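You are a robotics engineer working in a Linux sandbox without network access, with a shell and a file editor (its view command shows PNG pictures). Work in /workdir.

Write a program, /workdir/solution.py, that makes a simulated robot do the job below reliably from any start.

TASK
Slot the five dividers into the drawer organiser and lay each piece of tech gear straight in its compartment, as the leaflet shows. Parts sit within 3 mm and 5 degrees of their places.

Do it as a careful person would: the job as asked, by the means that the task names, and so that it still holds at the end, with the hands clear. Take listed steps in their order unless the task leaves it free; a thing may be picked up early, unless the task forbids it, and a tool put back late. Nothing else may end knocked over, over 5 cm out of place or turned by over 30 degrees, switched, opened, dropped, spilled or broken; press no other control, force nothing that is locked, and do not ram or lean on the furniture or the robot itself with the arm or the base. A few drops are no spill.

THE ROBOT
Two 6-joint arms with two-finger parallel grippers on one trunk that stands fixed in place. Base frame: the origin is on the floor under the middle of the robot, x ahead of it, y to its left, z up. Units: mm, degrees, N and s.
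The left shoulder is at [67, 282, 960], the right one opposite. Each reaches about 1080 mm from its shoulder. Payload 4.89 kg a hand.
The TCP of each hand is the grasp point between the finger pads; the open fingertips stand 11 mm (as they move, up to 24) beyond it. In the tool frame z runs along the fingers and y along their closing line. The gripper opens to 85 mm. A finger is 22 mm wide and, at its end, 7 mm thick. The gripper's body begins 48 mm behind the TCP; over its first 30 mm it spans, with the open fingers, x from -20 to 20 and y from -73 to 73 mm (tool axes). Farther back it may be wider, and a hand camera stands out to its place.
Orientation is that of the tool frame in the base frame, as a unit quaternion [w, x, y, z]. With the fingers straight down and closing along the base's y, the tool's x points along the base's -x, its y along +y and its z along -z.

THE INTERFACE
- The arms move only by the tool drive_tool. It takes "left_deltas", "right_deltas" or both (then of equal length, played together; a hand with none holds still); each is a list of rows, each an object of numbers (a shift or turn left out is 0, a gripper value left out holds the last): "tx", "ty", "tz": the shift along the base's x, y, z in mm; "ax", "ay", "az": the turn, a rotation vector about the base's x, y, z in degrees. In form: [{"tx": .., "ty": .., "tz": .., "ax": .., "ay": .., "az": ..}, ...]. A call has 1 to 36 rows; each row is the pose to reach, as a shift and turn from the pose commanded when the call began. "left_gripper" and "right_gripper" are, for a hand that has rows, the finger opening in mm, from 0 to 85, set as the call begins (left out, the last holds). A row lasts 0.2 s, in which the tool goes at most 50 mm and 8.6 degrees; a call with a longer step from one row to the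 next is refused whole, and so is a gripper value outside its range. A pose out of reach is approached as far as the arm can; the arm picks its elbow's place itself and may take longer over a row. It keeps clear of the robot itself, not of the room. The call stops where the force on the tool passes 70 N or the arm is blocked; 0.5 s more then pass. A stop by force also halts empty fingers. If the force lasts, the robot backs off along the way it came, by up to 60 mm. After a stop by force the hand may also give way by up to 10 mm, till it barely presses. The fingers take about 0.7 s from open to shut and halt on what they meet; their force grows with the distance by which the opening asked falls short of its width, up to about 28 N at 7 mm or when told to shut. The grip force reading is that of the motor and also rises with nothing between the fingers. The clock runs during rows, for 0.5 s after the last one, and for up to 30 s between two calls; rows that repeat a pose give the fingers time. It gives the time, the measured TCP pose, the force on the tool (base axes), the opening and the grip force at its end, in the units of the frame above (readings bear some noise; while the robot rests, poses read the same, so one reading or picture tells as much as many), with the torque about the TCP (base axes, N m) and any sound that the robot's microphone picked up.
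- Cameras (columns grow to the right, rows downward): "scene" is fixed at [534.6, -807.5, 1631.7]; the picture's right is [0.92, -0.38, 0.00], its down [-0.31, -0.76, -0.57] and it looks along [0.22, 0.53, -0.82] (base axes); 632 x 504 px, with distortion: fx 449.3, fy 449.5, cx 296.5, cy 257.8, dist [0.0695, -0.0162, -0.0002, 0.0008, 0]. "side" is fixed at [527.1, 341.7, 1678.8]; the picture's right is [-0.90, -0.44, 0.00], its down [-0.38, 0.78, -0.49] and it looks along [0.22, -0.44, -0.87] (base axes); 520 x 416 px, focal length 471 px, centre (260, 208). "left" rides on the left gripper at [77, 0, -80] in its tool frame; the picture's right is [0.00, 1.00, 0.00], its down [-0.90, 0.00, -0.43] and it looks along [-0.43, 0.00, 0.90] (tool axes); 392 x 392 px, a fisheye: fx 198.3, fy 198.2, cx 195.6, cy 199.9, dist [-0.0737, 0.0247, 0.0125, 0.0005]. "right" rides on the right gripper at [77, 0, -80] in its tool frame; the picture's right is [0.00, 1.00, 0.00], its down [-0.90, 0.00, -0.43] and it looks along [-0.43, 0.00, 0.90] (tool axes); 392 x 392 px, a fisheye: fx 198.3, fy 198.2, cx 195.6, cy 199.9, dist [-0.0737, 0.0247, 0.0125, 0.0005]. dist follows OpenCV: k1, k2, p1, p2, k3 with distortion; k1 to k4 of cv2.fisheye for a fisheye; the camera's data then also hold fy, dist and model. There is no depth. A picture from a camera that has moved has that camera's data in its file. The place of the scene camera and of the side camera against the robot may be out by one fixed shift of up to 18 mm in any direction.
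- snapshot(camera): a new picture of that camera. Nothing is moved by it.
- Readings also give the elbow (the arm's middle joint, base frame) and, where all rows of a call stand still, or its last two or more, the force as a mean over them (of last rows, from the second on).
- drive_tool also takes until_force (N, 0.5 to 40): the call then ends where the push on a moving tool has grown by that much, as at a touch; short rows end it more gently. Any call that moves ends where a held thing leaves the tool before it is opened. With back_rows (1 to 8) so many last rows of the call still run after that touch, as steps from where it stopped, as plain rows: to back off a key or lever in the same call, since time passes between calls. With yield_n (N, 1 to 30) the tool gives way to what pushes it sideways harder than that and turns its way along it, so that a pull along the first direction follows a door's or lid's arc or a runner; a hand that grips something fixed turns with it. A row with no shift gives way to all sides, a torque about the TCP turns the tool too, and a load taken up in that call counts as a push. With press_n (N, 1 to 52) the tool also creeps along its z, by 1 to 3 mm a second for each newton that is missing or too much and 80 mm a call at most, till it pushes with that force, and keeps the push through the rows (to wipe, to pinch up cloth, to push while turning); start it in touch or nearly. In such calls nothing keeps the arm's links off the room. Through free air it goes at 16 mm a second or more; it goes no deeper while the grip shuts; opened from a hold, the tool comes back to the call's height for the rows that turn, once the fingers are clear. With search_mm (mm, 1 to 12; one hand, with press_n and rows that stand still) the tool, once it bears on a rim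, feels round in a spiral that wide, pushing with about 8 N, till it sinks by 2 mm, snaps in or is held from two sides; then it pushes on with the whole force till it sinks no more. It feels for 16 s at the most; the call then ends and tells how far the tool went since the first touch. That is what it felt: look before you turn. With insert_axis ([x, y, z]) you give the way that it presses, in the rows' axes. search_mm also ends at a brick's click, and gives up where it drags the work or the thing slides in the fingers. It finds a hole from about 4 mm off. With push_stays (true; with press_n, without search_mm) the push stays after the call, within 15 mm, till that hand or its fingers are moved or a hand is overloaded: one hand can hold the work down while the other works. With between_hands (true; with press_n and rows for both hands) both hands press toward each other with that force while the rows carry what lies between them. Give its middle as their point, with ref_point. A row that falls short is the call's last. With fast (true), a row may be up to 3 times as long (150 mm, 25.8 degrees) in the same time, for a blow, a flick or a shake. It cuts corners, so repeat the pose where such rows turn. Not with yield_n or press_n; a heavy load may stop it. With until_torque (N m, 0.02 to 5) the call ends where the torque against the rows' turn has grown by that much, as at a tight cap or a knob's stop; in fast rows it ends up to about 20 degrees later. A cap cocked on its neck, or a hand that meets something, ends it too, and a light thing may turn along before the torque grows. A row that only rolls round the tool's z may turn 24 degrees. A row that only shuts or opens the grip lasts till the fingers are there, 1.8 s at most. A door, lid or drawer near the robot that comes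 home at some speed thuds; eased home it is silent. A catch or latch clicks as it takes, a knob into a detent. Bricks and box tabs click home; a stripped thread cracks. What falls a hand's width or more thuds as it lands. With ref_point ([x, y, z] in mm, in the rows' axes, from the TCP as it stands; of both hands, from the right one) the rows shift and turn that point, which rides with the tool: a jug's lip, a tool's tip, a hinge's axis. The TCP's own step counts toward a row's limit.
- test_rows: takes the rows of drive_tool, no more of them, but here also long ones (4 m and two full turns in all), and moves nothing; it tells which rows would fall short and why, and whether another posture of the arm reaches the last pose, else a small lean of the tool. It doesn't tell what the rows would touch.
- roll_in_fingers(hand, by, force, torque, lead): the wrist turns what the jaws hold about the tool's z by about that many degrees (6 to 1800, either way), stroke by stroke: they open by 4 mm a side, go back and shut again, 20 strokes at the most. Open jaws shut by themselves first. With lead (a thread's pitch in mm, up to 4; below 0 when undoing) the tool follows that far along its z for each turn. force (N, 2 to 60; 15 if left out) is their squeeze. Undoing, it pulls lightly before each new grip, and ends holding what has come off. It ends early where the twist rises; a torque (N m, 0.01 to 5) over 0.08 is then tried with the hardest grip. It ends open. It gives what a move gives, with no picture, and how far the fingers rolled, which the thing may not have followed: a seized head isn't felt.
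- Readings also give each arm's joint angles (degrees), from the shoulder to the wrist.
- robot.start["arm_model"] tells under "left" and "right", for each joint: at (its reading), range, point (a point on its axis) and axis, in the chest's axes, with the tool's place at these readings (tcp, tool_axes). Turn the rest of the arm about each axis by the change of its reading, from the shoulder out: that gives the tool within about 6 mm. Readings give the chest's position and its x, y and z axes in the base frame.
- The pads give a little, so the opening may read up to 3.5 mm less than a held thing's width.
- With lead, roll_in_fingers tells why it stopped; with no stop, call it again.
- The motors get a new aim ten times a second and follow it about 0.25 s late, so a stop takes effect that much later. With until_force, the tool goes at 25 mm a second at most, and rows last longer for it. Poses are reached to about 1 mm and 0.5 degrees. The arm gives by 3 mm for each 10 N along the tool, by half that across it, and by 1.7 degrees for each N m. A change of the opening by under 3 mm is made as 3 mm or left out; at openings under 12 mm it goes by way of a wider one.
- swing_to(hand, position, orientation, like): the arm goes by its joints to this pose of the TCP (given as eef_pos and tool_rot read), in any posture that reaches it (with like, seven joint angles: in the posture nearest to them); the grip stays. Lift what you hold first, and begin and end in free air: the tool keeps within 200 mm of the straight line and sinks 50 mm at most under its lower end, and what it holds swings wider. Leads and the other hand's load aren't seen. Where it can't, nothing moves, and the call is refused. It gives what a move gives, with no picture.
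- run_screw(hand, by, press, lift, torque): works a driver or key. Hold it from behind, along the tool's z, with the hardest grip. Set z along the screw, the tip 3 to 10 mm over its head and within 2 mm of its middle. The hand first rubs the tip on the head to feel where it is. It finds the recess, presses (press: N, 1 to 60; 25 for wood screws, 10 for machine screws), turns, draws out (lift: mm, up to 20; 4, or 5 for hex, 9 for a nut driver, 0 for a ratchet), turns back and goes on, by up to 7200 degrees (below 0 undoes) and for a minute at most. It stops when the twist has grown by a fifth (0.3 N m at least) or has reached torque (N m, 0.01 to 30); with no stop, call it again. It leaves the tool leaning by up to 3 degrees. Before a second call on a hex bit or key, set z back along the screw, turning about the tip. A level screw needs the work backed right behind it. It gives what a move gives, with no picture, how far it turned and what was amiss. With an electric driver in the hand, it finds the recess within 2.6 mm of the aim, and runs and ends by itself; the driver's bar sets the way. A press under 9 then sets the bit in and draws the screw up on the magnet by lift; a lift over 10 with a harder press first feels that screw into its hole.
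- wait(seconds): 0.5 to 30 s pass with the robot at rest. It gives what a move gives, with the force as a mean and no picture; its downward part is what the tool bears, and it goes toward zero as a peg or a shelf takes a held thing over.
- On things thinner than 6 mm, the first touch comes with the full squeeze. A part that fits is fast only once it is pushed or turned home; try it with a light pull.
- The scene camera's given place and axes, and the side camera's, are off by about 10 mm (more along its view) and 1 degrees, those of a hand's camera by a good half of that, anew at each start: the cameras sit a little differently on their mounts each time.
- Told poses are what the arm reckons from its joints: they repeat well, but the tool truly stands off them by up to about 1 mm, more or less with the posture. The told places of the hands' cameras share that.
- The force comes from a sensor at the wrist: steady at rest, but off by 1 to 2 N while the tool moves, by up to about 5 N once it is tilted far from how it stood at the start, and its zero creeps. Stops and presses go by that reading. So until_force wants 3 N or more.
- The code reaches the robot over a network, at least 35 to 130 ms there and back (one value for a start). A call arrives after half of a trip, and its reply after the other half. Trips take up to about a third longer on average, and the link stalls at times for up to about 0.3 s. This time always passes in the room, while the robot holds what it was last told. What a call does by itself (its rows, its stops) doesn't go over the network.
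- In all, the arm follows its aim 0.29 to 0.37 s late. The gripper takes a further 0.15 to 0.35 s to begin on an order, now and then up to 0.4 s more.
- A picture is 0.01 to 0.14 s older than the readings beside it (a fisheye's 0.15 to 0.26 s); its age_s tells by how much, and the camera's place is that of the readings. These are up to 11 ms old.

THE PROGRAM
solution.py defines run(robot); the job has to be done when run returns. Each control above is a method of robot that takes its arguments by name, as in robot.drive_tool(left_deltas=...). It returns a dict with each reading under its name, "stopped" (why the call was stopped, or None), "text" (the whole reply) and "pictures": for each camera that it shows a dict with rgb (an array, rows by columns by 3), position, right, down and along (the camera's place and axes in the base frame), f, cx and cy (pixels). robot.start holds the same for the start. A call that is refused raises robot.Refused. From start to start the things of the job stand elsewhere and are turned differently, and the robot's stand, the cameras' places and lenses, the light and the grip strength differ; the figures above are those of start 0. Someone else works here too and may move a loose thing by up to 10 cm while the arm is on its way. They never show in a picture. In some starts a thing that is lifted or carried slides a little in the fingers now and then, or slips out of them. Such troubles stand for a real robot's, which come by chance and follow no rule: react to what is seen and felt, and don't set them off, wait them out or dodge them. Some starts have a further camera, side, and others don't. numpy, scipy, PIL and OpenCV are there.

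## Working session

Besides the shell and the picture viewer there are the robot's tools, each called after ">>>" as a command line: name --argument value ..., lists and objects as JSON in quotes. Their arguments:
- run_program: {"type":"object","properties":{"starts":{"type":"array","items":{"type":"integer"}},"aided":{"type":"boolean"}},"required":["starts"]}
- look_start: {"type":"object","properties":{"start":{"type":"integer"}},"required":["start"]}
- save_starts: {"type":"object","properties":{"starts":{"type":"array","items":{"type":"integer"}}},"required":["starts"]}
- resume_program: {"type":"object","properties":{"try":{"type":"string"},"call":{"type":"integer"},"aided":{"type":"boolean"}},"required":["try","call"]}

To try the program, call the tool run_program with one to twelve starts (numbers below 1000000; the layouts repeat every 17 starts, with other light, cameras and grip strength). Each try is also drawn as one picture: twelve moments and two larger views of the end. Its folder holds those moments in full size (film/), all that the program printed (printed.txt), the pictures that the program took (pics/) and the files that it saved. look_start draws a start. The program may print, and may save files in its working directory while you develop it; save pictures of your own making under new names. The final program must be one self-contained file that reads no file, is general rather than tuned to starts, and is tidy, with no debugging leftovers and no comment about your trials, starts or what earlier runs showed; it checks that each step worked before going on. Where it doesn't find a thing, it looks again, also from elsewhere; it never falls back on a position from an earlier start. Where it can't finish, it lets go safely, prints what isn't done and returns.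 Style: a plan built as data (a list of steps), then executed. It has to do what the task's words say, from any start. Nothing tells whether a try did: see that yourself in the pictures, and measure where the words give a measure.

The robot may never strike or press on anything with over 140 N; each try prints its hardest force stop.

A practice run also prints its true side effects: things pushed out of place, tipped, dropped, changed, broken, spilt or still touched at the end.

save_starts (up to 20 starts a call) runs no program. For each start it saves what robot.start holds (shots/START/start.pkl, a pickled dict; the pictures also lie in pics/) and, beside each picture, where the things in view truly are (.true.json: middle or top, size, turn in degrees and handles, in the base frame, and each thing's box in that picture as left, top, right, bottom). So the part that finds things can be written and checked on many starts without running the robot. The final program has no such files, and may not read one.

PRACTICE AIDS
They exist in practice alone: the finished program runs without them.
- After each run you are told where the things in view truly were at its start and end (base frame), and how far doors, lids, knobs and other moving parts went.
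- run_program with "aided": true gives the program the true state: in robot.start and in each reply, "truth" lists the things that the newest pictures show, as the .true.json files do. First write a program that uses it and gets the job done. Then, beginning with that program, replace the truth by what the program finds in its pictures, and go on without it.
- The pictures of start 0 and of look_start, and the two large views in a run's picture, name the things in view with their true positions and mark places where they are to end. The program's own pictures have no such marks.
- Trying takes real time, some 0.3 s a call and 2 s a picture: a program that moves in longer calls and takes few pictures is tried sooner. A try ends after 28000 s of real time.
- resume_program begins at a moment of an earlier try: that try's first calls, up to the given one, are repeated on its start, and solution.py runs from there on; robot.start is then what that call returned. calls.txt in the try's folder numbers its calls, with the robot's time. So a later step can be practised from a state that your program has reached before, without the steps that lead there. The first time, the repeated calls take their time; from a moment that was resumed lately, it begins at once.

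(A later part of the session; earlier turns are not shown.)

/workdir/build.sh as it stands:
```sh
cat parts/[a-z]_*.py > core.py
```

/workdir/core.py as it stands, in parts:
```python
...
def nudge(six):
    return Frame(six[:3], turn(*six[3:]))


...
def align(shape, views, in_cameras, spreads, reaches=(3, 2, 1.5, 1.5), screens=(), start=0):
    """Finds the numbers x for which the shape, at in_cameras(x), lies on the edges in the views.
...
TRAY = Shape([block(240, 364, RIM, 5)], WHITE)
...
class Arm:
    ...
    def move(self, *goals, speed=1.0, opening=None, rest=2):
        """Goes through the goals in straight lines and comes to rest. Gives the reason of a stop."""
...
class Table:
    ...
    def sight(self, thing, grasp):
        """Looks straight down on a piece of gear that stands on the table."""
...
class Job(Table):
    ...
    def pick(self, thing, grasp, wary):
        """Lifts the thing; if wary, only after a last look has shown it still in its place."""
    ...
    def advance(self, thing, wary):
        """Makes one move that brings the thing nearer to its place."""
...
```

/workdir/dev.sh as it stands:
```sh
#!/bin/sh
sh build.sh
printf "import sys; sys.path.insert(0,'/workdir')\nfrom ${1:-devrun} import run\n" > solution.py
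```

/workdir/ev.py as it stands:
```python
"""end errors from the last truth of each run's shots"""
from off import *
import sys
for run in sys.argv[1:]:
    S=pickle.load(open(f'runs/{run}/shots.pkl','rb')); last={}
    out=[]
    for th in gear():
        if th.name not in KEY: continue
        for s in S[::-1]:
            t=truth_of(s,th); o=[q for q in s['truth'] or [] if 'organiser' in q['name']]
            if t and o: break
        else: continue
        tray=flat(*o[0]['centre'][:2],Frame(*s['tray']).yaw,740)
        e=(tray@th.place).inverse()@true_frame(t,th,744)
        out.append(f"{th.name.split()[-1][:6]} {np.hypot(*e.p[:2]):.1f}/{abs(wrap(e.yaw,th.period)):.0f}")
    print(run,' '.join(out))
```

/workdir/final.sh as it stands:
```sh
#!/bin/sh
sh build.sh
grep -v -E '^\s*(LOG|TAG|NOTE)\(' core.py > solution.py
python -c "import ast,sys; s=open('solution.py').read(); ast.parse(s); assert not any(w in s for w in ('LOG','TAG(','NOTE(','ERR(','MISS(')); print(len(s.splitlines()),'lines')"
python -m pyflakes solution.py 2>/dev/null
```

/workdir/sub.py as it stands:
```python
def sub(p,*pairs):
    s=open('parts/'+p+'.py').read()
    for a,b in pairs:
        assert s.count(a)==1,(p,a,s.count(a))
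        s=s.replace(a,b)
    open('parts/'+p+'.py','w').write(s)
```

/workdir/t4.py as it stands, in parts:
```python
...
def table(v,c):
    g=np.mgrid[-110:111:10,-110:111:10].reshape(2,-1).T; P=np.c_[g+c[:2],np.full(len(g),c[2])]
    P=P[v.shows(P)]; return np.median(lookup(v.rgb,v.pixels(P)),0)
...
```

```bash
cd /workdir && ls chaos.json 2>&1; sh dev.sh && cat solution.py && sed -n 1,90p devrun.py; cat L.sh
```

```text
ls: cannot access 'chaos.json': No such file or directory
import sys; sys.path.insert(0,'/workdir')
from devrun import run
"""dev wrapper: logs, tags, view metadata, forced drops for testing the recovery"""
import core, pickle, numpy as np, traceback, time, json, os
np.set_printoptions(suppress=True, linewidth=200)
STATE=dict(tag='',t=0,truth=None,calls=0); SHOTS=[]
def LOG(*a,level=1): print(f"[{STATE['calls']}]",*a,file=open('log.txt' if level==1 else 'log2.txt','a'))
KEY={'green carton':'green','white carton':'white','mouse':'mouse','battery case':'orange','phone clamp':'clamp','card safe':'yellow','action camera':'camera','power bank':'purple','tripod':'tripod','microphone':'shotgun'}
def TRUE(thing,near):
    key=KEY.get(thing.name) or thing.name[:-2]
    c=[t for t in STATE['truth'] or [] if key in t['name'] and (thing.name in KEY or thing.crest)]
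    return min(c,key=lambda t:np.linalg.norm(t['centre']-near)) if c else None
def ERR(thing,pose,limit=None):
    c=pose([-3*(thing.name=='tripod'),0,thing.size[2]/2]); t=TRUE(thing,c)
    if not t: return None
    e=((t['centre']-c)@pose.R).round(1); y=core.wrap(t['yaw']-pose.yaw,thing.period if thing.name!='action camera' else 180)
    if limit: return f"{thing.name} {e} {y:.0f}" if np.abs(e).max()>limit or abs(y)>limit else 0
    return f"{e} {y:.0f}"+(f" tilt {t['tilt']} vs {np.degrees(np.arccos(np.clip(pose.R[2,2],-1,1))):.0f}" if t.get('tilt') else '')
def MISS(thing):
    o=[t for t in STATE['truth'] or [] if 'organiser' in t['name']]
    if not o: return None
    return ERR(thing,core.flat(*o[0]['centre'][:2],STATE['job'].tray.yaw,740)@thing.place)
def TAG(t): STATE['tag']=t
def NOTE(**k): SHOTS[-1].update(k)
core.LOG,core.TAG,core.NOTE,core.ERR,core.MISS=LOG,TAG,NOTE,ERR,MISS
class Spy:
    def __init__(s,r): s.r=r; s.start=r.start; s.Refused=r.Refused; STATE['truth']=r.start.get('truth')
    def __getattr__(s,n):
        f=getattr(s.r,n)
        def g(*a,**k):
            rep=f(*a,**k); STATE['calls']+=1; STATE['t']=rep.get('t',STATE['t'])
            if rep.get('truth'): STATE['truth']=rep['truth']
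            if n=='snapshot': STATE['pic']=rep['pictures'][k['camera']]; STATE['ptruth']=rep.get('truth')
            if rep.get('stopped') and "row's line" not in rep['stopped']: LOG('   STOP',rep['stopped'][:200])
            for l in rep.get('text','').split('\n'):
                if any(w in l.lower() for w in ('sound','heard','short')) and 'divider' not in l: LOG('   TEXT',l[:200])
            return rep
        return g
_look=core.Arm.look
def look(a,tray):
    v=_look(a,tray)
    SHOTS.append(dict(hand=a.name,tag=STATE['tag'],call=STATE['calls'],pic=STATE['pic'],p=a.pose.p,R=a.pose.R,w=a.opening,truth=STATE['ptruth'],mount=(a.mount.p,a.mount.R),bias=(a.bias.p,a.bias.R),tray=(tray.p,tray.R) if tray else None))
    return v
core.Arm.look=look
_init=core.Table.__init__
def init(job,robot): _init(job,robot); STATE['job']=job
core.Table.__init__=init
CFG=json.load(open('/workdir/chaos.json')) if os.path.exists('/workdir/chaos.json') else {}
RNG=np.random.default_rng()
def chaos(real):
  def f(job,thing,goal):
    """test only: lets go of the thing somewhere on the way"""
    n=STATE.setdefault('drops',{}); grasp=job.held; arm=grasp.arm
    if n.get(thing.name,0)<CFG.get('each',1) and RNG.random()<CFG.get('dividers' if thing.crest else 'gear',0):
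        n[thing.name]=n.get(thing.name,0)+1
        if thing.crest and RNG.random()<CFG.get('gap',0):
            x=RNG.uniform(124,152)-job.tray.inverse()((arm.aim@grasp.hold.inverse()).p)[0]; x=min(x,0)
            up=arm.aim.shifted(5*core.UP); arm.go(up); LOG('  CHAOS gap drop',round(x))
            arm.load=None; arm.go(up.shifted((x+4)*job.tray.R[:,0])); arm.drive([up.shifted((x-k)*job.tray.R[:,0]) for k in (-4,-3,-2,0,3,6,9)],grasp.width+14)
            raise core.Setback('it slipped out of the fingers')
        end=(goal@grasp.hold).shifted(52*core.UP); start=arm.aim.at_height(end.p[2]); rows=arm.line(start,end,.7)
        k=int(len(rows)*min(1.0,RNG.uniform(CFG.get('from',0.15),CFG.get('to',1.1)))); k=max(k,1)
        job.travel(arm,rows[k-1]); LOG('  CHAOS drop at',k,'of',len(rows))
        arm.load=None
        arm.drive(rows[k:k+2]+[rows[min(k+1,len(rows)-1)]]*5,min(85,grasp.width+22))
        raise core.Setback('it slipped out of the fingers')
    return real(job,thing,goal)
  return f
core.Job.set_down=chaos(core.Job.set_down); core.Job.slot_in=chaos(core.Job.slot_in)
_back=core.Arm.back_off; _release=core.Job.release
def release(job,thing,goal):
    if thing.name in CFG.get('jam',[]) and job.in_tray(goal) and thing.name not in STATE.setdefault('jammed',[]):
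        STATE['jammed'].append(thing.name); w=job.busy.opening
        core.Arm.back_off=lambda a,d=50:(a.set_fingers(w+4),LOG('  CHAOS jam',a.opening),_back(a,d))
    _release(job,thing,goal); core.Arm.back_off=_back
core.Job.release=release
def run(robot,main=None):
    t=time.process_time()
    try: (main or core.run)(Spy(robot))
    except Exception: print(traceback.format_exc()); LOG(traceback.format_exc())
    LOG('end, cpu',round(time.process_time()-t),'pictures',len(SHOTS),'t',STATE['t'])
    pickle.dump(SHOTS,open('shots.pkl','wb'))
#!/bin/sh
# usage: L.sh run from to
cut -c1-${W:-170} runs/$1/log.txt | awk -F'[][]' -v a=${2:-0} -v b=${3:-99999} '$2>=a && $2<=b' | sed 's/  */ /g; s/\[ /[/g; s/ \]/]/g; s/\.0,/,/g' | grep -v -E "${X:-^$}"
```

>>> run_program --starts '[110,107,234,208,224,222]' --aided true

```text
start 110: the program ran to its end; ended at 3912 s after 1187 calls; force stops 0; side effects: none; picture: runs/051_start110/film.png
truly, at the start (base frame, mm): drawer organiser middle [730.0, -218.0, 757.0], turned -85.0 degrees; long divider middle [890.0, -210.0, 758.0], turned -90.0 degrees; long divider middle [914.0, -210.0, 758.0], turned -90.0 degrees; short divider middle [938.0, -210.0, 758.0], turned -90.0 degrees; short divider middle [962.0, -210.0, 758.0], turned -90.0 degrees; short divider middle [986.0, -210.0, 758.0], turned -90.0 degrees; pink travel mouse middle [671.0, -501.0, 755.0], turned -92.0 degrees; green clip microphone carton middle [781.0, 38.0, 757.0], turned -178.0 degrees; purple power bank middle [936.0, 213.0, 752.0], turned -5.0 degrees; mini shotgun microphone middle [778.0, -564.0, 757.0], turned 9.0 degrees; white watch strap carton middle [667.0, 77.0, 752.0], turned -127.0 degrees; folded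 red tripod middle [968.0, -524.0, 753.0], turned -61.0 degrees; blue phone clamp middle [752.0, 204.0, 756.0], turned 57.0 degrees; orange battery case middle [861.0, -471.0, 750.0], turned -88.0 degrees; grey action camera middle [670.0, -630.0, 761.0], turned 73.0 degrees; yellow card safe middle [904.0, 49.0, 750.0], turned 116.0 degrees
truly, at the end (base frame, mm): drawer organiser middle [731.0, -220.0, 757.0], turned -85.0 degrees; long divider middle [699.0, -223.0, 758.0], turned -85.0 degrees; long divider middle [762.0, -217.0, 758.0], turned -85.0 degrees; short divider middle [725.0, -155.0, 758.0], turned -175.0 degrees; short divider middle [731.0, -220.0, 758.0], turned -175.0 degrees; short divider middle [737.0, -285.0, 758.0], turned 5.0 degrees; pink travel mouse middle [644.0, -105.0, 759.0], turned -84.0 degrees; green clip microphone carton middle [794.0, -91.0, 761.0], turned 95.0 degrees; purple power bank middle [816.0, -333.0, 756.0], turned -85.0 degrees; mini shotgun microphone middle [667.0, -348.0, 762.0], turned -85.0 degrees; white watch strap carton middle [719.0, -98.0, 756.0], turned -85.0 degrees; folded red tripod middle [741.0, -339.0, 757.0], turned -85.0 degrees; blue phone clamp middle [654.0, -194.0, 760.0], turned 5.0 degrees; orange battery case middle [802.0, -181.0, 754.0], turned 5.0 degrees; grey action camera middle [658.0, -257.0, 765.0], turned 5.0 degrees; yellow card safe middle [807.0, -245.0, 754.0], turned -175.0 degrees
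white carton: it seems to have been moved
white carton: the fingers didn't close on it
white carton: the fingers didn't close on it
Couldn't lay in the white carton: it wasn't found
power bank: it isn't where it was
All is in place.

start 107: the program ran to its end; ended at 1887 s after 682 calls; force stops 0; side effects: none; picture: runs/051_start107/film.png
truly, at the start (base frame, mm): drawer organiser middle [731.0, -211.0, 757.0], turned -95.0 degrees; long divider middle [890.0, -210.0, 758.0], turned -90.0 degrees; long divider middle [914.0, -210.0, 758.0], turned -90.0 degrees; short divider middle [938.0, -210.0, 758.0], turned -90.0 degrees; short divider middle [962.0, -210.0, 758.0], turned -90.0 degrees; short divider middle [986.0, -210.0, 758.0], turned -90.0 degrees; pink travel mouse middle [697.0, -517.0, 755.0], turned 1.0 degrees; green clip microphone carton middle [711.0, 102.0, 757.0], turned -159.0 degrees; purple power bank middle [970.0, 76.0, 752.0], turned -92.0 degrees; mini shotgun microphone middle [642.0, -624.0, 757.0], turned 104.0 degrees; white watch strap carton middle [843.0, 93.0, 752.0], turned -144.0 degrees; folded red tripod middle [859.0, -675.0, 753.0], turned -155.0 degrees; blue phone clamp middle [618.0, 85.0, 756.0], turned -72.0 degrees; orange battery case middle [764.0, -682.0, 750.0], turned -174.0 degrees; grey action camera middle [893.0, -553.0, 761.0], turned 41.0 degrees; yellow card safe middle [849.0, 186.0, 750.0], turned 28.0 degrees
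truly, at the end (base frame, mm): drawer organiser middle [732.0, -211.0, 757.0], turned -95.0 degrees; long divider middle [700.0, -208.0, 758.0], turned -95.0 degrees; long divider middle [764.0, -214.0, 758.0], turned -95.0 degrees; short divider middle [738.0, -147.0, 758.0], turned 175.0 degrees; short divider middle [732.0, -212.0, 758.0], turned -5.0 degrees; short divider middle [726.0, -276.0, 758.0], turned 175.0 degrees; pink travel mouse middle [669.0, -82.0, 759.0], turned -95.0 degrees; green clip microphone carton middle [818.0, -98.0, 761.0], turned -95.0 degrees; purple power bank middle [797.0, -339.0, 756.0], turned -95.0 degrees; mini shotgun microphone middle [647.0, -327.0, 761.0], turned -95.0 degrees; white watch strap carton middle [743.0, -88.0, 756.0], turned 85.0 degrees; folded red tripod middle [722.0, -330.0, 757.0], turned -95.0 degrees; blue phone clamp middle [661.0, -172.0, 760.0], turned -5.0 degrees; orange battery case middle [810.0, -186.0, 754.0], turned 175.0 degrees; grey action camera middle [655.0, -237.0, 765.0], turned -5.0 degrees; yellow card safe middle [804.0, -250.0, 754.0], turned -5.0 degrees
All is in place.

start 234: the program ran to its end; ended at 2227 s after 770 calls; force stops 0; side effects: none; picture: runs/051_start234/film.png
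truly, at the start (base frame, mm): drawer organiser middle [714.0, -134.0, 757.0], turned -91.0 degrees; long divider middle [860.0, -82.0, 758.0], turned -90.0 degrees; long divider middle [884.0, -82.0, 758.0], turned -90.0 degrees; short divider middle [908.0, -82.0, 758.0], turned -90.0 degrees; short divider middle [932.0, -82.0, 758.0], turned -90.0 degrees; short divider middle [956.0, -82.0, 758.0], turned -90.0 degrees; pink travel mouse middle [742.0, -557.0, 755.0], turned -73.0 degrees; green clip microphone carton middle [645.0, 152.0, 757.0], turned 55.0 degrees; purple power bank middle [915.0, 145.0, 752.0], turned 175.0 degrees; mini shotgun microphone middle [886.0, -372.0, 757.0], turned -2.0 degrees; white watch strap carton middle [770.0, 308.0, 752.0], turned 127.0 degrees; folded red tripod middle [667.0, -429.0, 753.0], turned 179.0 degrees; blue phone clamp middle [801.0, 132.0, 756.0], turned 4.0 degrees; orange battery case middle [950.0, -481.0, 750.0], turned -50.0 degrees; grey action camera middle [830.0, -446.0, 761.0], turned 171.0 degrees; yellow card safe middle [904.0, 317.0, 750.0], turned 99.0 degrees
truly, at the end (base frame, mm): drawer organiser middle [713.0, -133.0, 757.0], turned -91.0 degrees; long divider middle [681.0, -133.0, 758.0], turned -91.0 degrees; long divider middle [745.0, -133.0, 758.0], turned -91.0 degrees; short divider middle [714.0, -68.0, 758.0], turned 180.0 degrees; short divider middle [713.0, -133.0, 758.0], turned 180.0 degrees; short divider middle [712.0, -198.0, 758.0], turned 180.0 degrees; pink travel mouse middle [640.0, -10.0, 759.0], turned -90.0 degrees; green clip microphone carton middle [789.0, -12.0, 761.0], turned 90.0 degrees; purple power bank middle [787.0, -255.0, 756.0], turned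 -91.0 degrees; mini shotgun microphone middle [638.0, -253.0, 762.0], turned -90.0 degrees; white watch strap carton middle [713.0, -11.0, 756.0], turned 89.0 degrees; folded red tripod middle [712.0, -252.0, 757.0], turned -91.0 degrees; blue phone clamp middle [638.0, -99.0, 760.0], turned 0.0 degrees; orange battery case middle [789.0, -101.0, 754.0], turned 0.0 degrees; grey action camera middle [637.0, -164.0, 765.0], turned -1.0 degrees; yellow card safe middle [788.0, -166.0, 754.0], turned 179.0 degrees
card safe: it seems to have been moved
action camera: the fingers didn't close on it
action camera: the fingers didn't close on it
All is in place.

start 208: the program ran to its end; ended at 1697 s after 631 calls; force stops 0; side effects: none; picture: runs/051_start208/film.png
truly, at the start (base frame, mm): drawer organiser middle [727.0, -126.0, 757.0], turned -88.0 degrees; long divider middle [890.0, -110.0, 758.0], turned -90.0 degrees; long divider middle [914.0, -110.0, 758.0], turned -90.0 degrees; short divider middle [938.0, -110.0, 758.0], turned -90.0 degrees; short divider middle [962.0, -110.0, 758.0], turned -90.0 degrees; short divider middle [986.0, -110.0, 758.0], turned -90.0 degrees; pink travel mouse middle [702.0, -496.0, 755.0], turned 169.0 degrees; green clip microphone carton middle [665.0, 108.0, 757.0], turned 3.0 degrees; purple power bank middle [838.0, 214.0, 752.0], turned 3.0 degrees; mini shotgun microphone middle [665.0, -403.0, 757.0], turned 180.0 degrees; white watch strap carton middle [755.0, 341.0, 752.0], turned -174.0 degrees; folded red tripod middle [820.0, -472.0, 753.0], turned 164.0 degrees; blue phone clamp middle [639.0, 208.0, 756.0], turned 135.0 degrees; orange battery case middle [899.0, -586.0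, 750.0], turned 160.0 degrees; grey action camera middle [816.0, -546.0, 761.0], turned -36.0 degrees; yellow card safe middle [867.0, 132.0, 750.0], turned -70.0 degrees
truly, at the end (base frame, mm): drawer organiser middle [727.0, -126.0, 757.0], turned -88.0 degrees; long divider middle [695.0, -127.0, 758.0], turned -88.0 degrees; long divider middle [759.0, -125.0, 758.0], turned -88.0 degrees; short divider middle [724.0, -61.0, 758.0], turned -178.0 degrees; short divider middle [727.0, -126.0, 758.0], turned -178.0 degrees; short divider middle [729.0, -191.0, 758.0], turned 2.0 degrees; pink travel mouse middle [646.0, -6.0, 759.0], turned -87.0 degrees; green clip microphone carton middle [797.0, 0.0, 761.0], turned -88.0 degrees; purple power bank middle [806.0, -245.0, 756.0], turned -88.0 degrees; mini shotgun microphone middle [656.0, -251.0, 762.0], turned -88.0 degrees; white watch strap carton middle [722.0, -3.0, 756.0], turned 92.0 degrees; folded red tripod middle [731.0, -245.0, 757.0], turned -88.0 degrees; blue phone clamp middle [651.0, -97.0, 760.0], turned -178.0 degrees; orange battery case middle [800.0, -90.0, 754.0], turned -177.0 degrees; grey action camera middle [652.0, -161.0, 765.0], turned 2.0 degrees; yellow card safe middle [802.0, -155.0, 754.0], turned 2.0 degrees
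short divider 2: it seems to have been moved
All is in place.

start 224: the program ran to its end; ended at 1959 s after 718 calls; force stops 0; side effects: none; picture: runs/051_start224/film.png
truly, at the start (base frame, mm): drawer organiser middle [740.0, -217.0, 757.0], turned -88.0 degrees; long divider middle [890.0, -210.0, 758.0], turned -90.0 degrees; long divider middle [914.0, -210.0, 758.0], turned -90.0 degrees; short divider middle [938.0, -210.0, 758.0], turned -90.0 degrees; short divider middle [962.0, -210.0, 758.0], turned -90.0 degrees; short divider middle [986.0, -210.0, 758.0], turned -90.0 degrees; pink travel mouse middle [646.0, -525.0, 755.0], turned -29.0 degrees; green clip microphone carton middle [790.0, 79.0, 757.0], turned -95.0 degrees; purple power bank middle [897.0, 39.0, 752.0], turned -170.0 degrees; mini shotgun microphone middle [748.0, -574.0, 757.0], turned 106.0 degrees; white watch strap carton middle [849.0, 233.0, 752.0], turned 17.0 degrees; folded red tripod middle [863.0, -567.0, 753.0], turned -136.0 degrees; blue phone clamp middle [880.0, 133.0, 756.0], turned -29.0 degrees; orange battery case middle [963.0, -517.0, 750.0], turned 125.0 degrees; grey action camera middle [808.0, -467.0, 761.0], turned -100.0 degrees; yellow card safe middle [691.0, 93.0, 750.0], turned 160.0 degrees
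truly, at the end (base frame, mm): drawer organiser middle [741.0, -217.0, 757.0], turned -88.0 degrees; long divider middle [709.0, -218.0, 758.0], turned -88.0 degrees; long divider middle [773.0, -216.0, 758.0], turned -88.0 degrees; short divider middle [739.0, -152.0, 758.0], turned -178.0 degrees; short divider middle [741.0, -217.0, 758.0], turned -178.0 degrees; short divider middle [743.0, -282.0, 758.0], turned 2.0 degrees; pink travel mouse middle [663.0, -98.0, 759.0], turned -88.0 degrees; green clip microphone carton middle [812.0, -93.0, 761.0], turned -88.0 degrees; purple power bank middle [819.0, -338.0, 756.0], turned -89.0 degrees; mini shotgun microphone middle [669.0, -342.0, 761.0], turned -89.0 degrees; white watch strap carton middle [738.0, -95.0, 756.0], turned -88.0 degrees; folded red tripod middle [745.0, -335.0, 757.0], turned -89.0 degrees; blue phone clamp middle [666.0, -187.0, 760.0], turned 2.0 degrees; orange battery case middle [814.0, -183.0, 754.0], turned -178.0 degrees; grey action camera middle [666.0, -252.0, 765.0], turned 1.0 degrees; yellow card safe middle [817.0, -248.0, 754.0], turned -179.0 degrees
short divider 2: it doesn't lie as it was put
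All is in place.

start 222: the program ran to its end; ended at 1804 s after 667 calls; force stops 0; side effects: none; picture: runs/051_start222/film.png
truly, at the start (base frame, mm): drawer organiser middle [725.0, -197.0, 757.0], turned -89.0 degrees; long divider middle [878.0, -286.0, 758.0], turned -91.0 degrees; long divider middle [902.0, -287.0, 758.0], turned -91.0 degrees; short divider middle [926.0, -287.0, 758.0], turned -91.0 degrees; short divider middle [950.0, -287.0, 758.0], turned -91.0 degrees; short divider middle [974.0, -287.0, 758.0], turned -91.0 degrees; pink travel mouse middle [724.0, -450.0, 755.0], turned -23.0 degrees; green clip microphone carton middle [631.0, 73.0, 757.0], turned -85.0 degrees; purple power bank middle [743.0, 61.0, 752.0], turned -179.0 degrees; mini shotgun microphone middle [828.0, -647.0, 757.0], turned 97.0 degrees; white watch strap carton middle [875.0, 52.0, 752.0], turned -32.0 degrees; folded red tripod middle [841.0, -479.0, 753.0], turned 95.0 degrees; blue phone clamp middle [992.0, 171.0, 756.0], turned -110.0 degrees; orange battery case middle [763.0, -635.0, 750.0], turned 76.0 degrees; grey action camera middle [1030.0, -535.0, 761.0], turned -107.0 degrees; yellow card safe middle [827.0, 152.0, 750.0], turned 148.0 degrees
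truly, at the end (base frame, mm): drawer organiser middle [725.0, -199.0, 757.0], turned -89.0 degrees; long divider middle [693.0, -200.0, 758.0], turned -89.0 degrees; long divider middle [758.0, -199.0, 758.0], turned -89.0 degrees; short divider middle [724.0, -135.0, 758.0], turned -179.0 degrees; short divider middle [725.0, -200.0, 758.0], turned -179.0 degrees; short divider middle [726.0, -264.0, 758.0], turned 1.0 degrees; pink travel mouse middle [648.0, -78.0, 759.0], turned -89.0 degrees; green clip microphone carton middle [797.0, -76.0, 761.0], turned -89.0 degrees; purple power bank middle [802.0, -319.0, 756.0], turned -90.0 degrees; mini shotgun microphone middle [653.0, -321.0, 762.0], turned -89.0 degrees; white watch strap carton middle [723.0, -78.0, 756.0], turned -89.0 degrees; folded red tripod middle [727.0, -317.0, 757.0], turned -89.0 degrees; blue phone clamp middle [650.0, -168.0, 760.0], turned -179.0 degrees; orange battery case middle [800.0, -165.0, 754.0], turned -179.0 degrees; grey action camera middle [652.0, -231.0, 765.0], turned 1.0 degrees; yellow card safe middle [801.0, -230.0, 754.0], turned -180.0 degrees
All is in place.
```

```bash
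cd /workdir; python ev.py 051_start110 051_start107 051_start234 051_start208 051_start224 051_start222; W=190 X="closed False \[.*\] [3-9]\.|narrow|release|over|shifts|down|rack|TRAY|divider|  tray | tray \[" ./L.sh 051_start110 0 620 | head -90
```

```text
051_start110 carton 0.8/0 carton 1.0/0 mouse 1.2/1 case 0.8/0 clamp 1.2/0 safe 1.6/0 camera 2.1/0 bank 1.8/0 tripod 1.0/0 microp 0.6/0
051_start107 carton 1.8/0 carton 1.5/0 mouse 1.0/0 case 0.4/0 clamp 0.9/0 safe 0.4/0 camera 1.1/0 bank 1.3/0 tripod 0.9/0 microp 1.4/0
051_start234 carton 0.3/1 carton 1.1/0 mouse 0.9/1 case 1.0/1 clamp 1.3/1 safe 0.4/0 camera 0.8/0 bank 0.7/0 tripod 0.1/0 microp 1.7/1
051_start208 carton 1.3/0 carton 1.1/0 mouse 1.7/1 case 1.4/1 clamp 0.2/0 safe 1.2/0 camera 1.3/0 bank 0.6/0 tripod 0.6/0 microp 0.7/0
051_start224 carton 0.8/1 carton 0.2/1 mouse 1.0/1 case 1.1/1 clamp 0.8/1 safe 1.0/0 camera 1.4/0 bank 1.0/0 tripod 1.3/0 microp 1.1/0
051_start222 carton 1.1/0 carton 1.0/0 mouse 0.2/0 case 1.0/0 clamp 0.5/0 safe 0.5/1 camera 1.9/0 bank 0.8/1 tripod 1.0/0 microp 1.6/0
[31] right [-0.4 -2.67 5.06] [0.52 0.01 0.7] [729.99 -217.22 739.8] 4.93 0.9680920031228221
[38] leaflet [1004.2 -199.9 739.8] 0.11 0.7774095688532259
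[44] survey ['green carton', 'charger', 'phone clamp', 'card safe', 'power bank'] [0, 0, 0, 0, None, 0, 'white carton [-113.4 838.1 0.2] 53']
[75] left [1.09 -1.19 8.89] [0.08 0.46 0.26] [730.1 -218.53 739.6] 4.94 0.8083781386094526
[81] survey [] [0, 0, 0, 0, 0, None, 0, None, 0, 0, 0, 0]
[116] check 2 [0.4 -0.] -0.1 0.65 truth [0.3 0.9 0.] -0
[150] check 2 [1.2 -0.3] 0.1 0.7 truth [0.7 -0.9 0.] 0
[185] check 2 [0.5 0.6] -0.1 0.73 truth [-0.3 0.9 0.] -0
[221] check 2 [-0.3 -1.1] 0.1 0.78 truth [-1.1 -0.9 0.] 0
[257] check 2 [0.2 -0.5] 0.0 0.79 truth [0.3 0.1 0.] -0
[270] press [0.2 -0.1 0. -0.1 -0.2 0.]
[273] sight [0.4 0.2 0.] 0.1 0.94 0.19 truth [0. -1.4 0.2] 0
[273] green carton [('left', 64, [2, 0, -0, 0.0], [0, 0, 31.0])] cost 0.3 to [75. 122. 4.] [0. 0. 1.]
[277] closed False [0.2 -0.4 0.5] 48.7 50 15.5
[289] check 2 [-0.2 -0.] 0.2 0.96 truth [-0.8 0.2 0.] -0
[292] sight [-0.3 0.9 0.] -0.0 1.0 0.75 truth [-0.3 -0.5 0.2] -0
[292] white carton [('right', 44, [53, 0, -0, 0.0], [0, 0, 28.4])] cost 0.5 to [0. 122. 4.] [0. 0. 1.]
[294] SETBACK it seems to have been moved
[306] hunt [667. 78. 740.] -> [-148.3 217.6 26.4] [0.18 0.8 0.57] 87 merit 0.56 truth [93.8 -82.7 61.] -34
[317] hunt [677. 47. 740.] -> [-37.5 300.7 12.4] [0.02 0.05 1.] 53 merit 0.73 truth [-0.2 -0. -0.2] -0
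[328] hunt [661. 226. 740.] -> [-80.3 485.5 52.3] [0.92 -0.27 0.29] -45 merit 0.44 truth [30. 54.5 -183.7] -82
[339] hunt [876. 65. 740.] -> [277. 209.2 67.3] [-0.2 -0.08 -0.98] -2 merit 0.44 truth [-305.8 -41.8 123.] 55
[351] hunt [693. -132. 740.] -> [52. 32.8 47.8] [-0.61 -0.66 -0.43] -17 merit 0.6 truth [-123.8 2.5 256.3] 70
[363] hunt [861. 244. 740.] -> [62.6 507.9 15.] [-0. 1. 0.] 180 merit 0.74 truth [81.2 -2.8 -215.4] 53
[375] hunt [892. -114. 740.] -> [71.8 32.8 47.2] [0.7 -0.38 -0.61] 167 merit 0.53 truth [109.1 269.9 12.2] 66
[386] hunt [709. -311. 740.] -> [-137.1 18.5 15.] [-0. -1. -0.] 90 merit 0.61 truth [289.9 2.8 -74.1] -37
[397] hunt [908. -294. 740.] -> [74.3 -50.1 60.5] [-0.75 0.29 -0.59] 166 merit 0.68 truth [180.8 324.1 12.3] 67
[408] hunt [725. -491. 740.] -> [-3.5 -165.5 56.2] [0.81 -0.54 0.23] -71 merit 0.61 truth [-306.1 -288. 209.1] -56
[419] hunt [924. -473. 740.] -> [78.8 -165.4 69.9] [-0.93 0.37 0.01] -175 merit 0.6 truth [98.5 78.2 467.2] 48
[419] white carton [('left', 38, [-0, 0, -0, 0.0], [32, 12.8, 12.0]), ('right', 50, [-0, 0, 10, -0.0], [-14.1, 0, 29.9])] cost 6.0 to [-27. 273. 0.] [0. 0. 1.]
[424] closed False [0. -0.1 -0.1] 20.0 24.0 0.0
[426] SETBACK the fingers didn't close on it
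[437] hunt [748. 292. 740.] -> [-22.3 519.7 39.4] [-0.57 -0.8 -0.16] -2 merit 0.65 truth [25.1 57.6 -212.2] 55
[448] hunt [661. 226. 740.] -> [48.5 511.8 12.] [-0. -0. -1.] 0 merit 0.55 truth [-66.6 218.1 -0.2] 53
[459] hunt [861. 244. 740.] -> [61.6 507.8 15.] [0. 1. 0.] 180 merit 0.75 truth [80.1 -2.8 -215.3] 53
[470] hunt [677. 47. 740.] -> [-7.5 159.3 67.] [-0.63 -0.64 0.43] -107 merit 0.47 truth [-58.2 51.9 -133.4] -20
[481] hunt [876. 65. 740.] -> [275.5 212.4 66.8] [0.37 -0.22 -0.9] 175 merit 0.47 truth [280.1 73. 158.1] 58
[493] hunt [693. -132. 740.] -> [-20.8 108.3 53.8] [0.51 0.08 0.86] -90 merit 0.51 truth [-185. -26.7 63.7] -37
[504] hunt [892. -114. 740.] -> [55.8 42.2 65.8] [1. 0.03 0.01] -22 merit 0.55 truth [-60.7 226. -153.6] 75
[515] hunt [709. -311. 740.] -> [-69.7 13.7 39.] [-0.51 -0.52 -0.68] 169 merit 0.59 truth [53.5 226.3 -173.3] 64
[526] hunt [908. -294. 740.] -> [82.2 -48.5 48.8] [-0.61 -0.56 -0.56] 175 merit 0.66 truth [164.9 172.4 -284.] 58
[537] hunt [725. -491. 740.] -> [-3.4 -164.4 63.6] [-0.54 0.64 0.54] 123 merit 0.63 truth [387.9 26.4 262.5] -70
[537] white carton [('left', 38, [-0, 0, 15, -0.0], [-35.3, 14.8, 12.0]), ('right', 50, [0, 0, 20, -0.0], [4.2, 0, 30.7])] cost 6.2 to [-27. 273. 0.] [0. 0. 1.]
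[542] closed False [0.1 0.4 -0.1] 19.1 24.0 0.1
[544] SETBACK the fingers didn't close on it
[555] hunt [747. 292. 740.] -> [69.6 513.4 18.6] [-0.01 0.23 -0.97] 0 merit 0.57 truth [-87.4 213.8 58.5] 53
[566] hunt [661. 226. 740.] -> [-86.6 519.1 21.2] [0.17 -0.24 0.96] -177 merit 0.63 truth [-59. 209.5 53.5] 50
[577] hunt [861. 244. 740.] -> [67.5 505.1 43.8] [-0.76 0.07 -0.64] 168 merit 0.54 truth [50.6 -223.6 -35.9] 65
[588] hunt [677. 47. 740.] -> [-37.8 301.1 12.] [-0. -0. 1.] -127 merit 0.68 truth [0.2 0.5 0.2] -0
[599] hunt [876. 65. 740.] -> [273.6 208. 63.7] [0.75 0.1 0.65] 172 merit 0.53 truth [175.5 -62.5 -270.8] 61
[611] hunt [693. -132. 740.] -> [52.8 31.7 45.8] [0.6 0.71 -0.36] 165 merit 0.57 truth [122.6 -19.9 257.2] 68
```

```bash
cd /workdir && X="narrow|release|over|shifts|down|rack|TRAY|  tray | tray \[" ; W=170 X="$X" ./L.sh 051_start110 620 | grep -E "hunt|white|SETBACK|GAVE|hover|sight" | cut -c1-130 | tail -42; echo; grep -B1 -A1 "hover" runs/051_start110/log.txt | grep -E "^\[29[0-9]"; echo ---234; n=$(grep -n "action camera \[" runs/051_start234/log.txt | head -1 | cut -d: -f1); sed -n "$((n-1)),$((n+32))p" runs/051_start234/log.txt | grep -v -E "$X" | cut -c1-190 | sed 's/  */ /g'; echo ---224;  grep -B6 -A8 SETBACK runs/051_start224/log.txt | cut -c1-150 | sed 's/  */ /g'
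```

```text
[622] hunt [892. -114. 740.] -> [56.4 43.9 71.] [-1. 0.02 0.05] 166 merit 0.57 truth [68.4 -153.8 223.2] 67
[633] hunt [709. -311. 740.] -> [-74. -49.5 56.4] [-0.59 0.16 -0.79] 173 merit 0.65 truth [56.6 340. 84.2] 60
[644] hunt [908. -294. 740.] -> [80.8 -43.4 45.4] [0.47 0.81 -0.34] -6 merit 0.67 truth [-178.4 -67.4 -311.6] 59
[655] hunt [725. -491. 740.] -> [52.2 -165.6 71.4] [1. -0.04 -0.04] -89 merit 0.57 truth [-82.8 -241.4 -404.7] -38
[666] hunt [924. -473. 740.] -> [115.3 -154.4 88.6] [0.86 0.33 0.4] -106 merit 0.46 truth [-258. -57.2 408.] -21
[677] hunt [741. -670. 740.] -> [-4.6 -539. 17.2] [0.02 -0.89 -0.46] 0 merit 0.67 truth [-102.4 -378.2 743.3] 53
[688] hunt [940. -652. 740.] -> [49.4 -546.6 15.] [-0. 1. 0.] -1 merit 0.44 truth [-173.8 -2.8 -833.7] 54
[688] GAVE UP lay in the white carton it wasn't found
[693] sight [-0.1 -0.1 0.] 0.3 0.76 0.7 truth [0.9 0.8 -0.3] 1
[712] sight [-0.6 -0.1 0.] 0.1 0.91 0.83 truth [-0.8 -0.3 0.2] 0
[732] sight [0.4 -0.5 0.] 0.8 0.72 0.63 truth None
[750] sight [-0.3 -0.1 0.] 0.1 0.64 0.35 truth [-0.2 -0.8 -0.3] -0
[769] sight [-0.5 0.2 0.] -0.8 0.98 0.46 truth [0.3 -0.4 -0.3] 1
[782] sight [-2.7 -0.6 0.] -1.7 0.65 0.68 truth [0.7 1.4 12.7] 4 tilt 23 vs 0
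[832] hunt [804. -244. 740.] -> [73.9 -31.8 14.5] [0. 0. 1.] -174 merit 1.39 truth [0.3 1.2 -0.3] -1
[834] sight [0. -0.4 0.] 0.4 0.88 0.87 truth None
[870] sight [-0.7 0.6 0.] -0.4 0.87 0.64 truth [0.3 -1. 0.2] 0
[889] sight [-0.3 0. 0.] -0.8 0.99 0.68 truth [0.3 -0.7 0.2] -0
[904] sight [3.6 -5.2 0.] 177.0 0.42 0.76 truth [0.6 -0. 14.2] -178 tilt 16 vs 0
[904] SETBACK it isn't where it was
[916] hunt [725. 81. 740.] -> [24.1 293.9 25.6] [-0.22 0.17 0.96] -1 merit 1.48 truth [0.2 0.1 0.7] 0 tilt 16 vs 16
[936] sight [0.5 0. 0.] 0.3 0.97 0.65 truth [1. -0.2 0.2] 0
[953] sight [0.2 -0.3 0.] 0.0 0.96 0.74 truth [0.2 -0.7 -0.3] 0
[999] hunt [747. 292. 740.] -> [33.7 515.3 12.] [-0. 0. -1.] -180 merit 0.48 truth [51.1 -218.1 -0.2] 56
[1010] hunt [659. 226. 740.] -> [23.8 508.1 15.] [-0. -1. 0.] 0 merit 0.55 truth [-41.5 2.8 -210.] 56
[1021] hunt [859. 244. 740.] -> [72.2 510.3 12.] [-0. 0. -1.] 0 merit 0.69 truth [-89.6 216.7 -0.2] 56
[1032] hunt [676. 47. 740.] -> [-36.8 302.7 13.2] [-0.02 -0.05 1.] -125 merit 0.75 truth [0.1 -0.1 -1.] 1
[1043] hunt [875. 65. 740.] -> [274.8 213.5 61.] [0.57 -0.79 0.23] 171 merit 0.46 truth [238.3 213. -73.5] 65
[1055] hunt [692. -132. 740.] -> [-118.7 109.7 19.2] [-0.03 1. 0.06] -91 merit 0.4 truth [-200.1 -8.9 -62.5] -33
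[1066] hunt [891. -114. 740.] -> [67.7 86.5 83.6] [-0.72 -0.67 0.19] 60 merit 0.5 truth [133.4 24.6 210.7] -4
[1077] hunt [709. -312. 740.] -> [-102.6 -129.2 19.] [-0. -1. 0.] 91 merit 0.7 truth [435.6 6.8 -34.1] -35
[1088] hunt [908. -293. 740.] -> [166.6 23.5 19.] [0. 1. 0.] -89 merit 0.6 truth [-263.1 -6.8 224.] -35
[1099] hunt [725. -491. 740.] -> [-100.3 -154.8 37.9] [-0.33 -0.85 0.41] 95 merit 0.47 truth [440.6 -141.1 1.3] -39
[1099] white carton [('right', 44, [55, 3, 2, -0.0], [0, 0, 28.4])] cost 0.5 to [0. 122. 4.] [0. 0. 1.]

[292] white carton [('right', 44.0, [53.0, 0.0, -0.0, 0.0], [0.0, 0.0, 28.4])] cost 0.5 to [  0. 122.   4.] [0. 0. 1.]
[294]   hover [-0.  -0.8  0. ] 0.4 0.36
[294]   SETBACK it seems to have been moved
---234
[479] sight [-0.4 -1.9 0. ] -0.4 0.68 0.63 truth [-0. 2.9 0.8] 1
[479] action camera [('right', 40.0, [-10.0, 3.0, 20.0, -0.0], [-15.3, 3.0, 44.0])] cost 3.5 to [-75. -32. 4.] [0. 0. 1.]
[483] closed False [-0.6 0. 0.1] 31.6 26 21.4
[485] SETBACK the fingers didn't close on it
[496] hunt [ 830. -443. 739.] -> [ 120.7 -312.8 21. ] [-0. -0. 1.] 170 merit 1.43 truth [0.1 1.2 0.8] 1
[499] sight [-0.3 -1.7 0. ] 3.1 0.55 0.62 truth [0.5 2.8 0.8] -3
[499] action camera [('right', 40.0, [-6.0, 2.0, 20.0, -0.0], [-15.3, 3.0, 51.5])] cost 5.6 to [-75. -32. 4.] [0. 0. 1.]
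[503] closed False [-0.2 0.1 0. ] 26.0 26 21.1
[518] check 2 [2.4 1. ] -0.5 0.74 truth [2.3 1.3 0. ] -0
[535] check 7 [2.4 1.2] -0.4 0.83 truth [2.3 1.3 0. ] -0
[535] rake right [-2.5 0. -0. ] [ 675.8 -162.1 808.9]
[551] hunt [ 640. -162. 739.] -> [-74.9 -23.9 22.6] [-0. 0.4 0.92] -1 merit 1.06 truth [ 0.4 -6.2 6.2] -0
[551] action camera [('right', 36.0, [-1.0, 23.0, -0.0, 0.0], [-11.0, 3.0, 49.2])] cost 4.1 to [-75. -32. 4.] [0. 0. 1.]
[556] closed False [ 0.1 -1.5 2.8] 30.4 26 21.8
[558] SETBACK the fingers didn't close on it
[569] hunt [ 638. -155. 739.] -> [-74.5 -25.1 25. ] [-0. 0. 1.] -1 merit 1.4 truth [-0.2 -1. 0.8] 0
[569] rake right [-0.1 -7.2 -0. ] [ 638.4 -134.2 808.9]
[585] hunt [ 638. -156. 739.] -> [-74.6 -25.2 25. ] [0. 0. 1.] -1 merit 1.42 truth [-0.1 -0.9 0.8] 0
[585] rake right [-0.1 -7. -0. ] [ 638.3 -134.3 808.9]
[601] hunt [ 638. -156. 739.] -> [-74.5 -25.5 25. ] [ 0. -0. 1.] -2 merit 1.38 truth [-0.1 -1.6 0.8] 0
[601] action camera [('right', 41.9, [-2.0, 8.0, -0.0, 0.0], [-11.0, 1.2, 51.4])] cost 6.2 to [-75. -32. 4.] [0. 0. 1.]
[605] closed False [-0. -0.1 0.5] 27.2 26 21.9
---224
[207] release 3.9 [9. 9. 9.] 8.1 0.1
[216] TRAY [-0.1 0.3 0. ] -0.02 1.0
[221] tray [0.2 0.3 0. ] -0.07 0.97
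[221] check 2 [0.8 1.5] -1.0 0.26 truth [ 2. -0.1 18. ] 0 tilt 6 vs 0
[239] tray [ 0.2 -0.4 0. ] 0.04 0.98
[239] check 7 [0.1 0.3] -0.2 0.41 truth [ 2. -0.1 18. ] 0 tilt 6 vs 0
[239] SETBACK it doesn't lie as it was put
[250] tray [-0. -0.1 0. ] 0.05 0.99
[250] hunt [ 740. -217. 740.] -> [ 2.2 0.1 35.4] [-0.11 0. 0.99] -178 merit 0.94 truth [0.5 0. 0.4] 0 tilt 6 vs 6
[250] short divider 2 [('right', 18.0, [2.0, 0.0, -6.0, 0.0], [0.0, 0.0, 32.3])] cost 0.1 to [0. 0. 4.] [0. 0. 1.]
[254] closed False [-0.3 -0.1 0.1] 3.9 4 19.6
[257] over [ 0.2 -0.3 -0.1] 0 [-0.2 -0.3 41.9] [ 0.35 -0.11 0.06]
[257] tray [0.2 0.2 0. ] 0.14 0.99
[257] shifts [[-0.3, -0.2], [0.4, 0.6]]
[261] down [-0.1 -0.4 -0.2] 3.9
```

```bash
cd /workdir && python - <<'E'
from sub import sub
sub('g_job',('''        """Looks straight down on a piece of gear that stands on the table."""
''','''        """Looks straight down on a piece of gear that stands on the table. Tells how clearly it shows (0 to 1)."""
'''),('''            thing.face = face
''','''            thing.face = face
        return belief
'''))
sub('h_job',('''        self.pick(thing, move.grasps[0], wary and standing)
''','''        try:
            self.pick(thing, move.grasps[0], wary and standing)
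        except Moved:
            # Glare can hide a thing from a slanting look, so one from above has the last word.
            if thing.crest or self.sight(thing, move.grasps[0]) < 0.8:
                raise
            return self.advance(thing, False)
'''))
sub('g_job',('''            if align(TRAY, [view], lambda x: [camera @ guess @ nudge(x)], (9, 9, 9, 2, 2, 2), (6, 4, 3, 2))[1] > enough:
''','''            share = align(TRAY, [view], lambda x: [camera @ guess @ nudge(x)], (9, 9, 9, 2, 2, 2), (6, 4, 3, 2))[1]
            if share > enough:
'''))
E
sh final.sh; awk 'length>120' solution.py | wc -l; diff old/solution_ctx10a.py solution.py; python -c "import solution"; cp solution.py old/solution_ctx10b.py; cp core.py old/core_ctx10b.py
```

```text
1869 lines
0
438,439c438,442
< def calibrate(shape, views, guess):
<     """Finds where one hand's camera truly sits and where the shape stands, from views of all sides."""
---
> def calibrate(shape, views, guess, rough):
>     """Finds where one hand's camera truly sits and where the shape stands, from views of all sides.
> 
>     The first estimate comes from a search for the rough shape in the views from farther off.
>     """
444c447,448
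<         return np.r_[np.ravel([pose(corners) for pose in in_cameras(x)]) - np.ravel(seen), 4 * x / spreads]
---
>         poses = in_cameras(x)
>         return np.r_[np.ravel([poses[k](corners) - pose(corners) for k, pose in seen.items()]), 4 * x / spreads]
447,448c451,452
<     seen = [(view.camera.inverse() @ search(shape, [view], guess, 42, 6, (-3, 0, 3), range(-27, 28, 9)))(corners)
<             for view in views]
---
>     seen = {k: view.camera.inverse() @ search(rough, [view], guess, 42, 6, (-3, 0, 3), range(-27, 28, 9))
>             for k, view in enumerate(views) if view.camera.p[2] > guess.p[2] + 200}
461a466
> TRAY_BY_HUE = Shape(TRAY.solids, (1.3, 0, -0.8))    # the table is bluer than the rim, which a shaded wall is not
1302c1307
<         for x, y in ((-50, 0), (-50, -100), (-50, 100), (-110, 0)):
---
>         for x, y, enough in ((-50, 0, 0.65), (-50, -100, 0.62), (-50, 100, 0.58), (-110, 0, 0.52)):
1304,1306c1309,1312
<             guess = search(TRAY, [view], origin @ flat(x + 50, y), (104, 168), 8, range(-24, 25, 3), range(-27, 28, 9))
<             camera = view.camera.inverse()
<             if align(TRAY, [view], lambda x: [camera @ guess @ nudge(x)], (9, 9, 9, 2, 2, 2), (6, 4, 3, 2))[1] > 0.65:
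---
>             guess, camera = origin @ flat(x + 50, y), view.camera.inverse()
>             guess = search(TRAY_BY_HUE, [view], guess, (104, 168), 8, range(-24, 25, 3), range(-27, 28, 9))
>             share = align(TRAY, [view], lambda x: [camera @ guess @ nudge(x)], (9, 9, 9, 2, 2, 2), (6, 4, 3, 2))[1]
>             if share > enough:
1324c1330
<         for _ in range(3):
---
>         for enough in (0.76, 0.68, 0.6):
1328,1329c1334,1337
<             mount, tray, share = calibrate(TRAY, self.views(arm, guess, places), guess)
<             if share > 0.8:
---
>             views = self.views(arm, guess, places)
>             fits = [calibrate(TRAY, views, guess, rough) for rough in (TRAY_BY_HUE, TRAY)]
>             mount, tray, share = max(fits, key=lambda fit: fit[2])
>             if share > enough:
1340c1348
<         tray, share = settle(TRAY, views, search(TRAY, views, guess, 30, 3, range(-4, 5)), (4, 3, 2, 1.5, 1.5))
---
>         tray, share = settle(TRAY, views, search(TRAY_BY_HUE, views, guess, 30, 3, range(-4, 5)), (4, 3, 2, 1.5, 1.5))
1401c1409
<         """Looks straight down on a piece of gear that stands on the table."""
---
>         """Looks straight down on a piece of gear that stands on the table. Tells how clearly it shows (0 to 1)."""
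1413a1422
>         return belief
1748c1757,1763
<         self.pick(thing, move.grasps[0], wary and standing)
---
>         try:
>             self.pick(thing, move.grasps[0], wary and standing)
>         except Moved:
>             # Glare can hide a thing from a slanting look, so one from above has the last word.
>             if thing.crest or self.sight(thing, move.grasps[0]) < 0.8:
>                 raise
>             return self.advance(thing, False)
1771c1786,1788
<         arm.go(arm.within(arm.aim.at_height(max(arm.aim.p[2], TABLE + 140))))
---
>         for _ in range(2):      # the stop that tells of a slip may come a call late
>             if not arm.move(arm.within(arm.aim.at_height(max(arm.aim.p[2], TABLE + 140)))):
>                 break
1831a1849,1856
> def persist(step, *arguments):
>     """Runs a step, and again after a setback, three times at the most."""
>     for _ in range(2):
>         with suppress(Setback):
>             return step(*arguments)
>     return step(*arguments)
> 
> 
1834c1859
<     for what, needed, step, *arguments in plan(job):
---
>     for what, needed, *step in plan(job):
1836c1861
<             step(*arguments)
---
>             persist(*step)
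```

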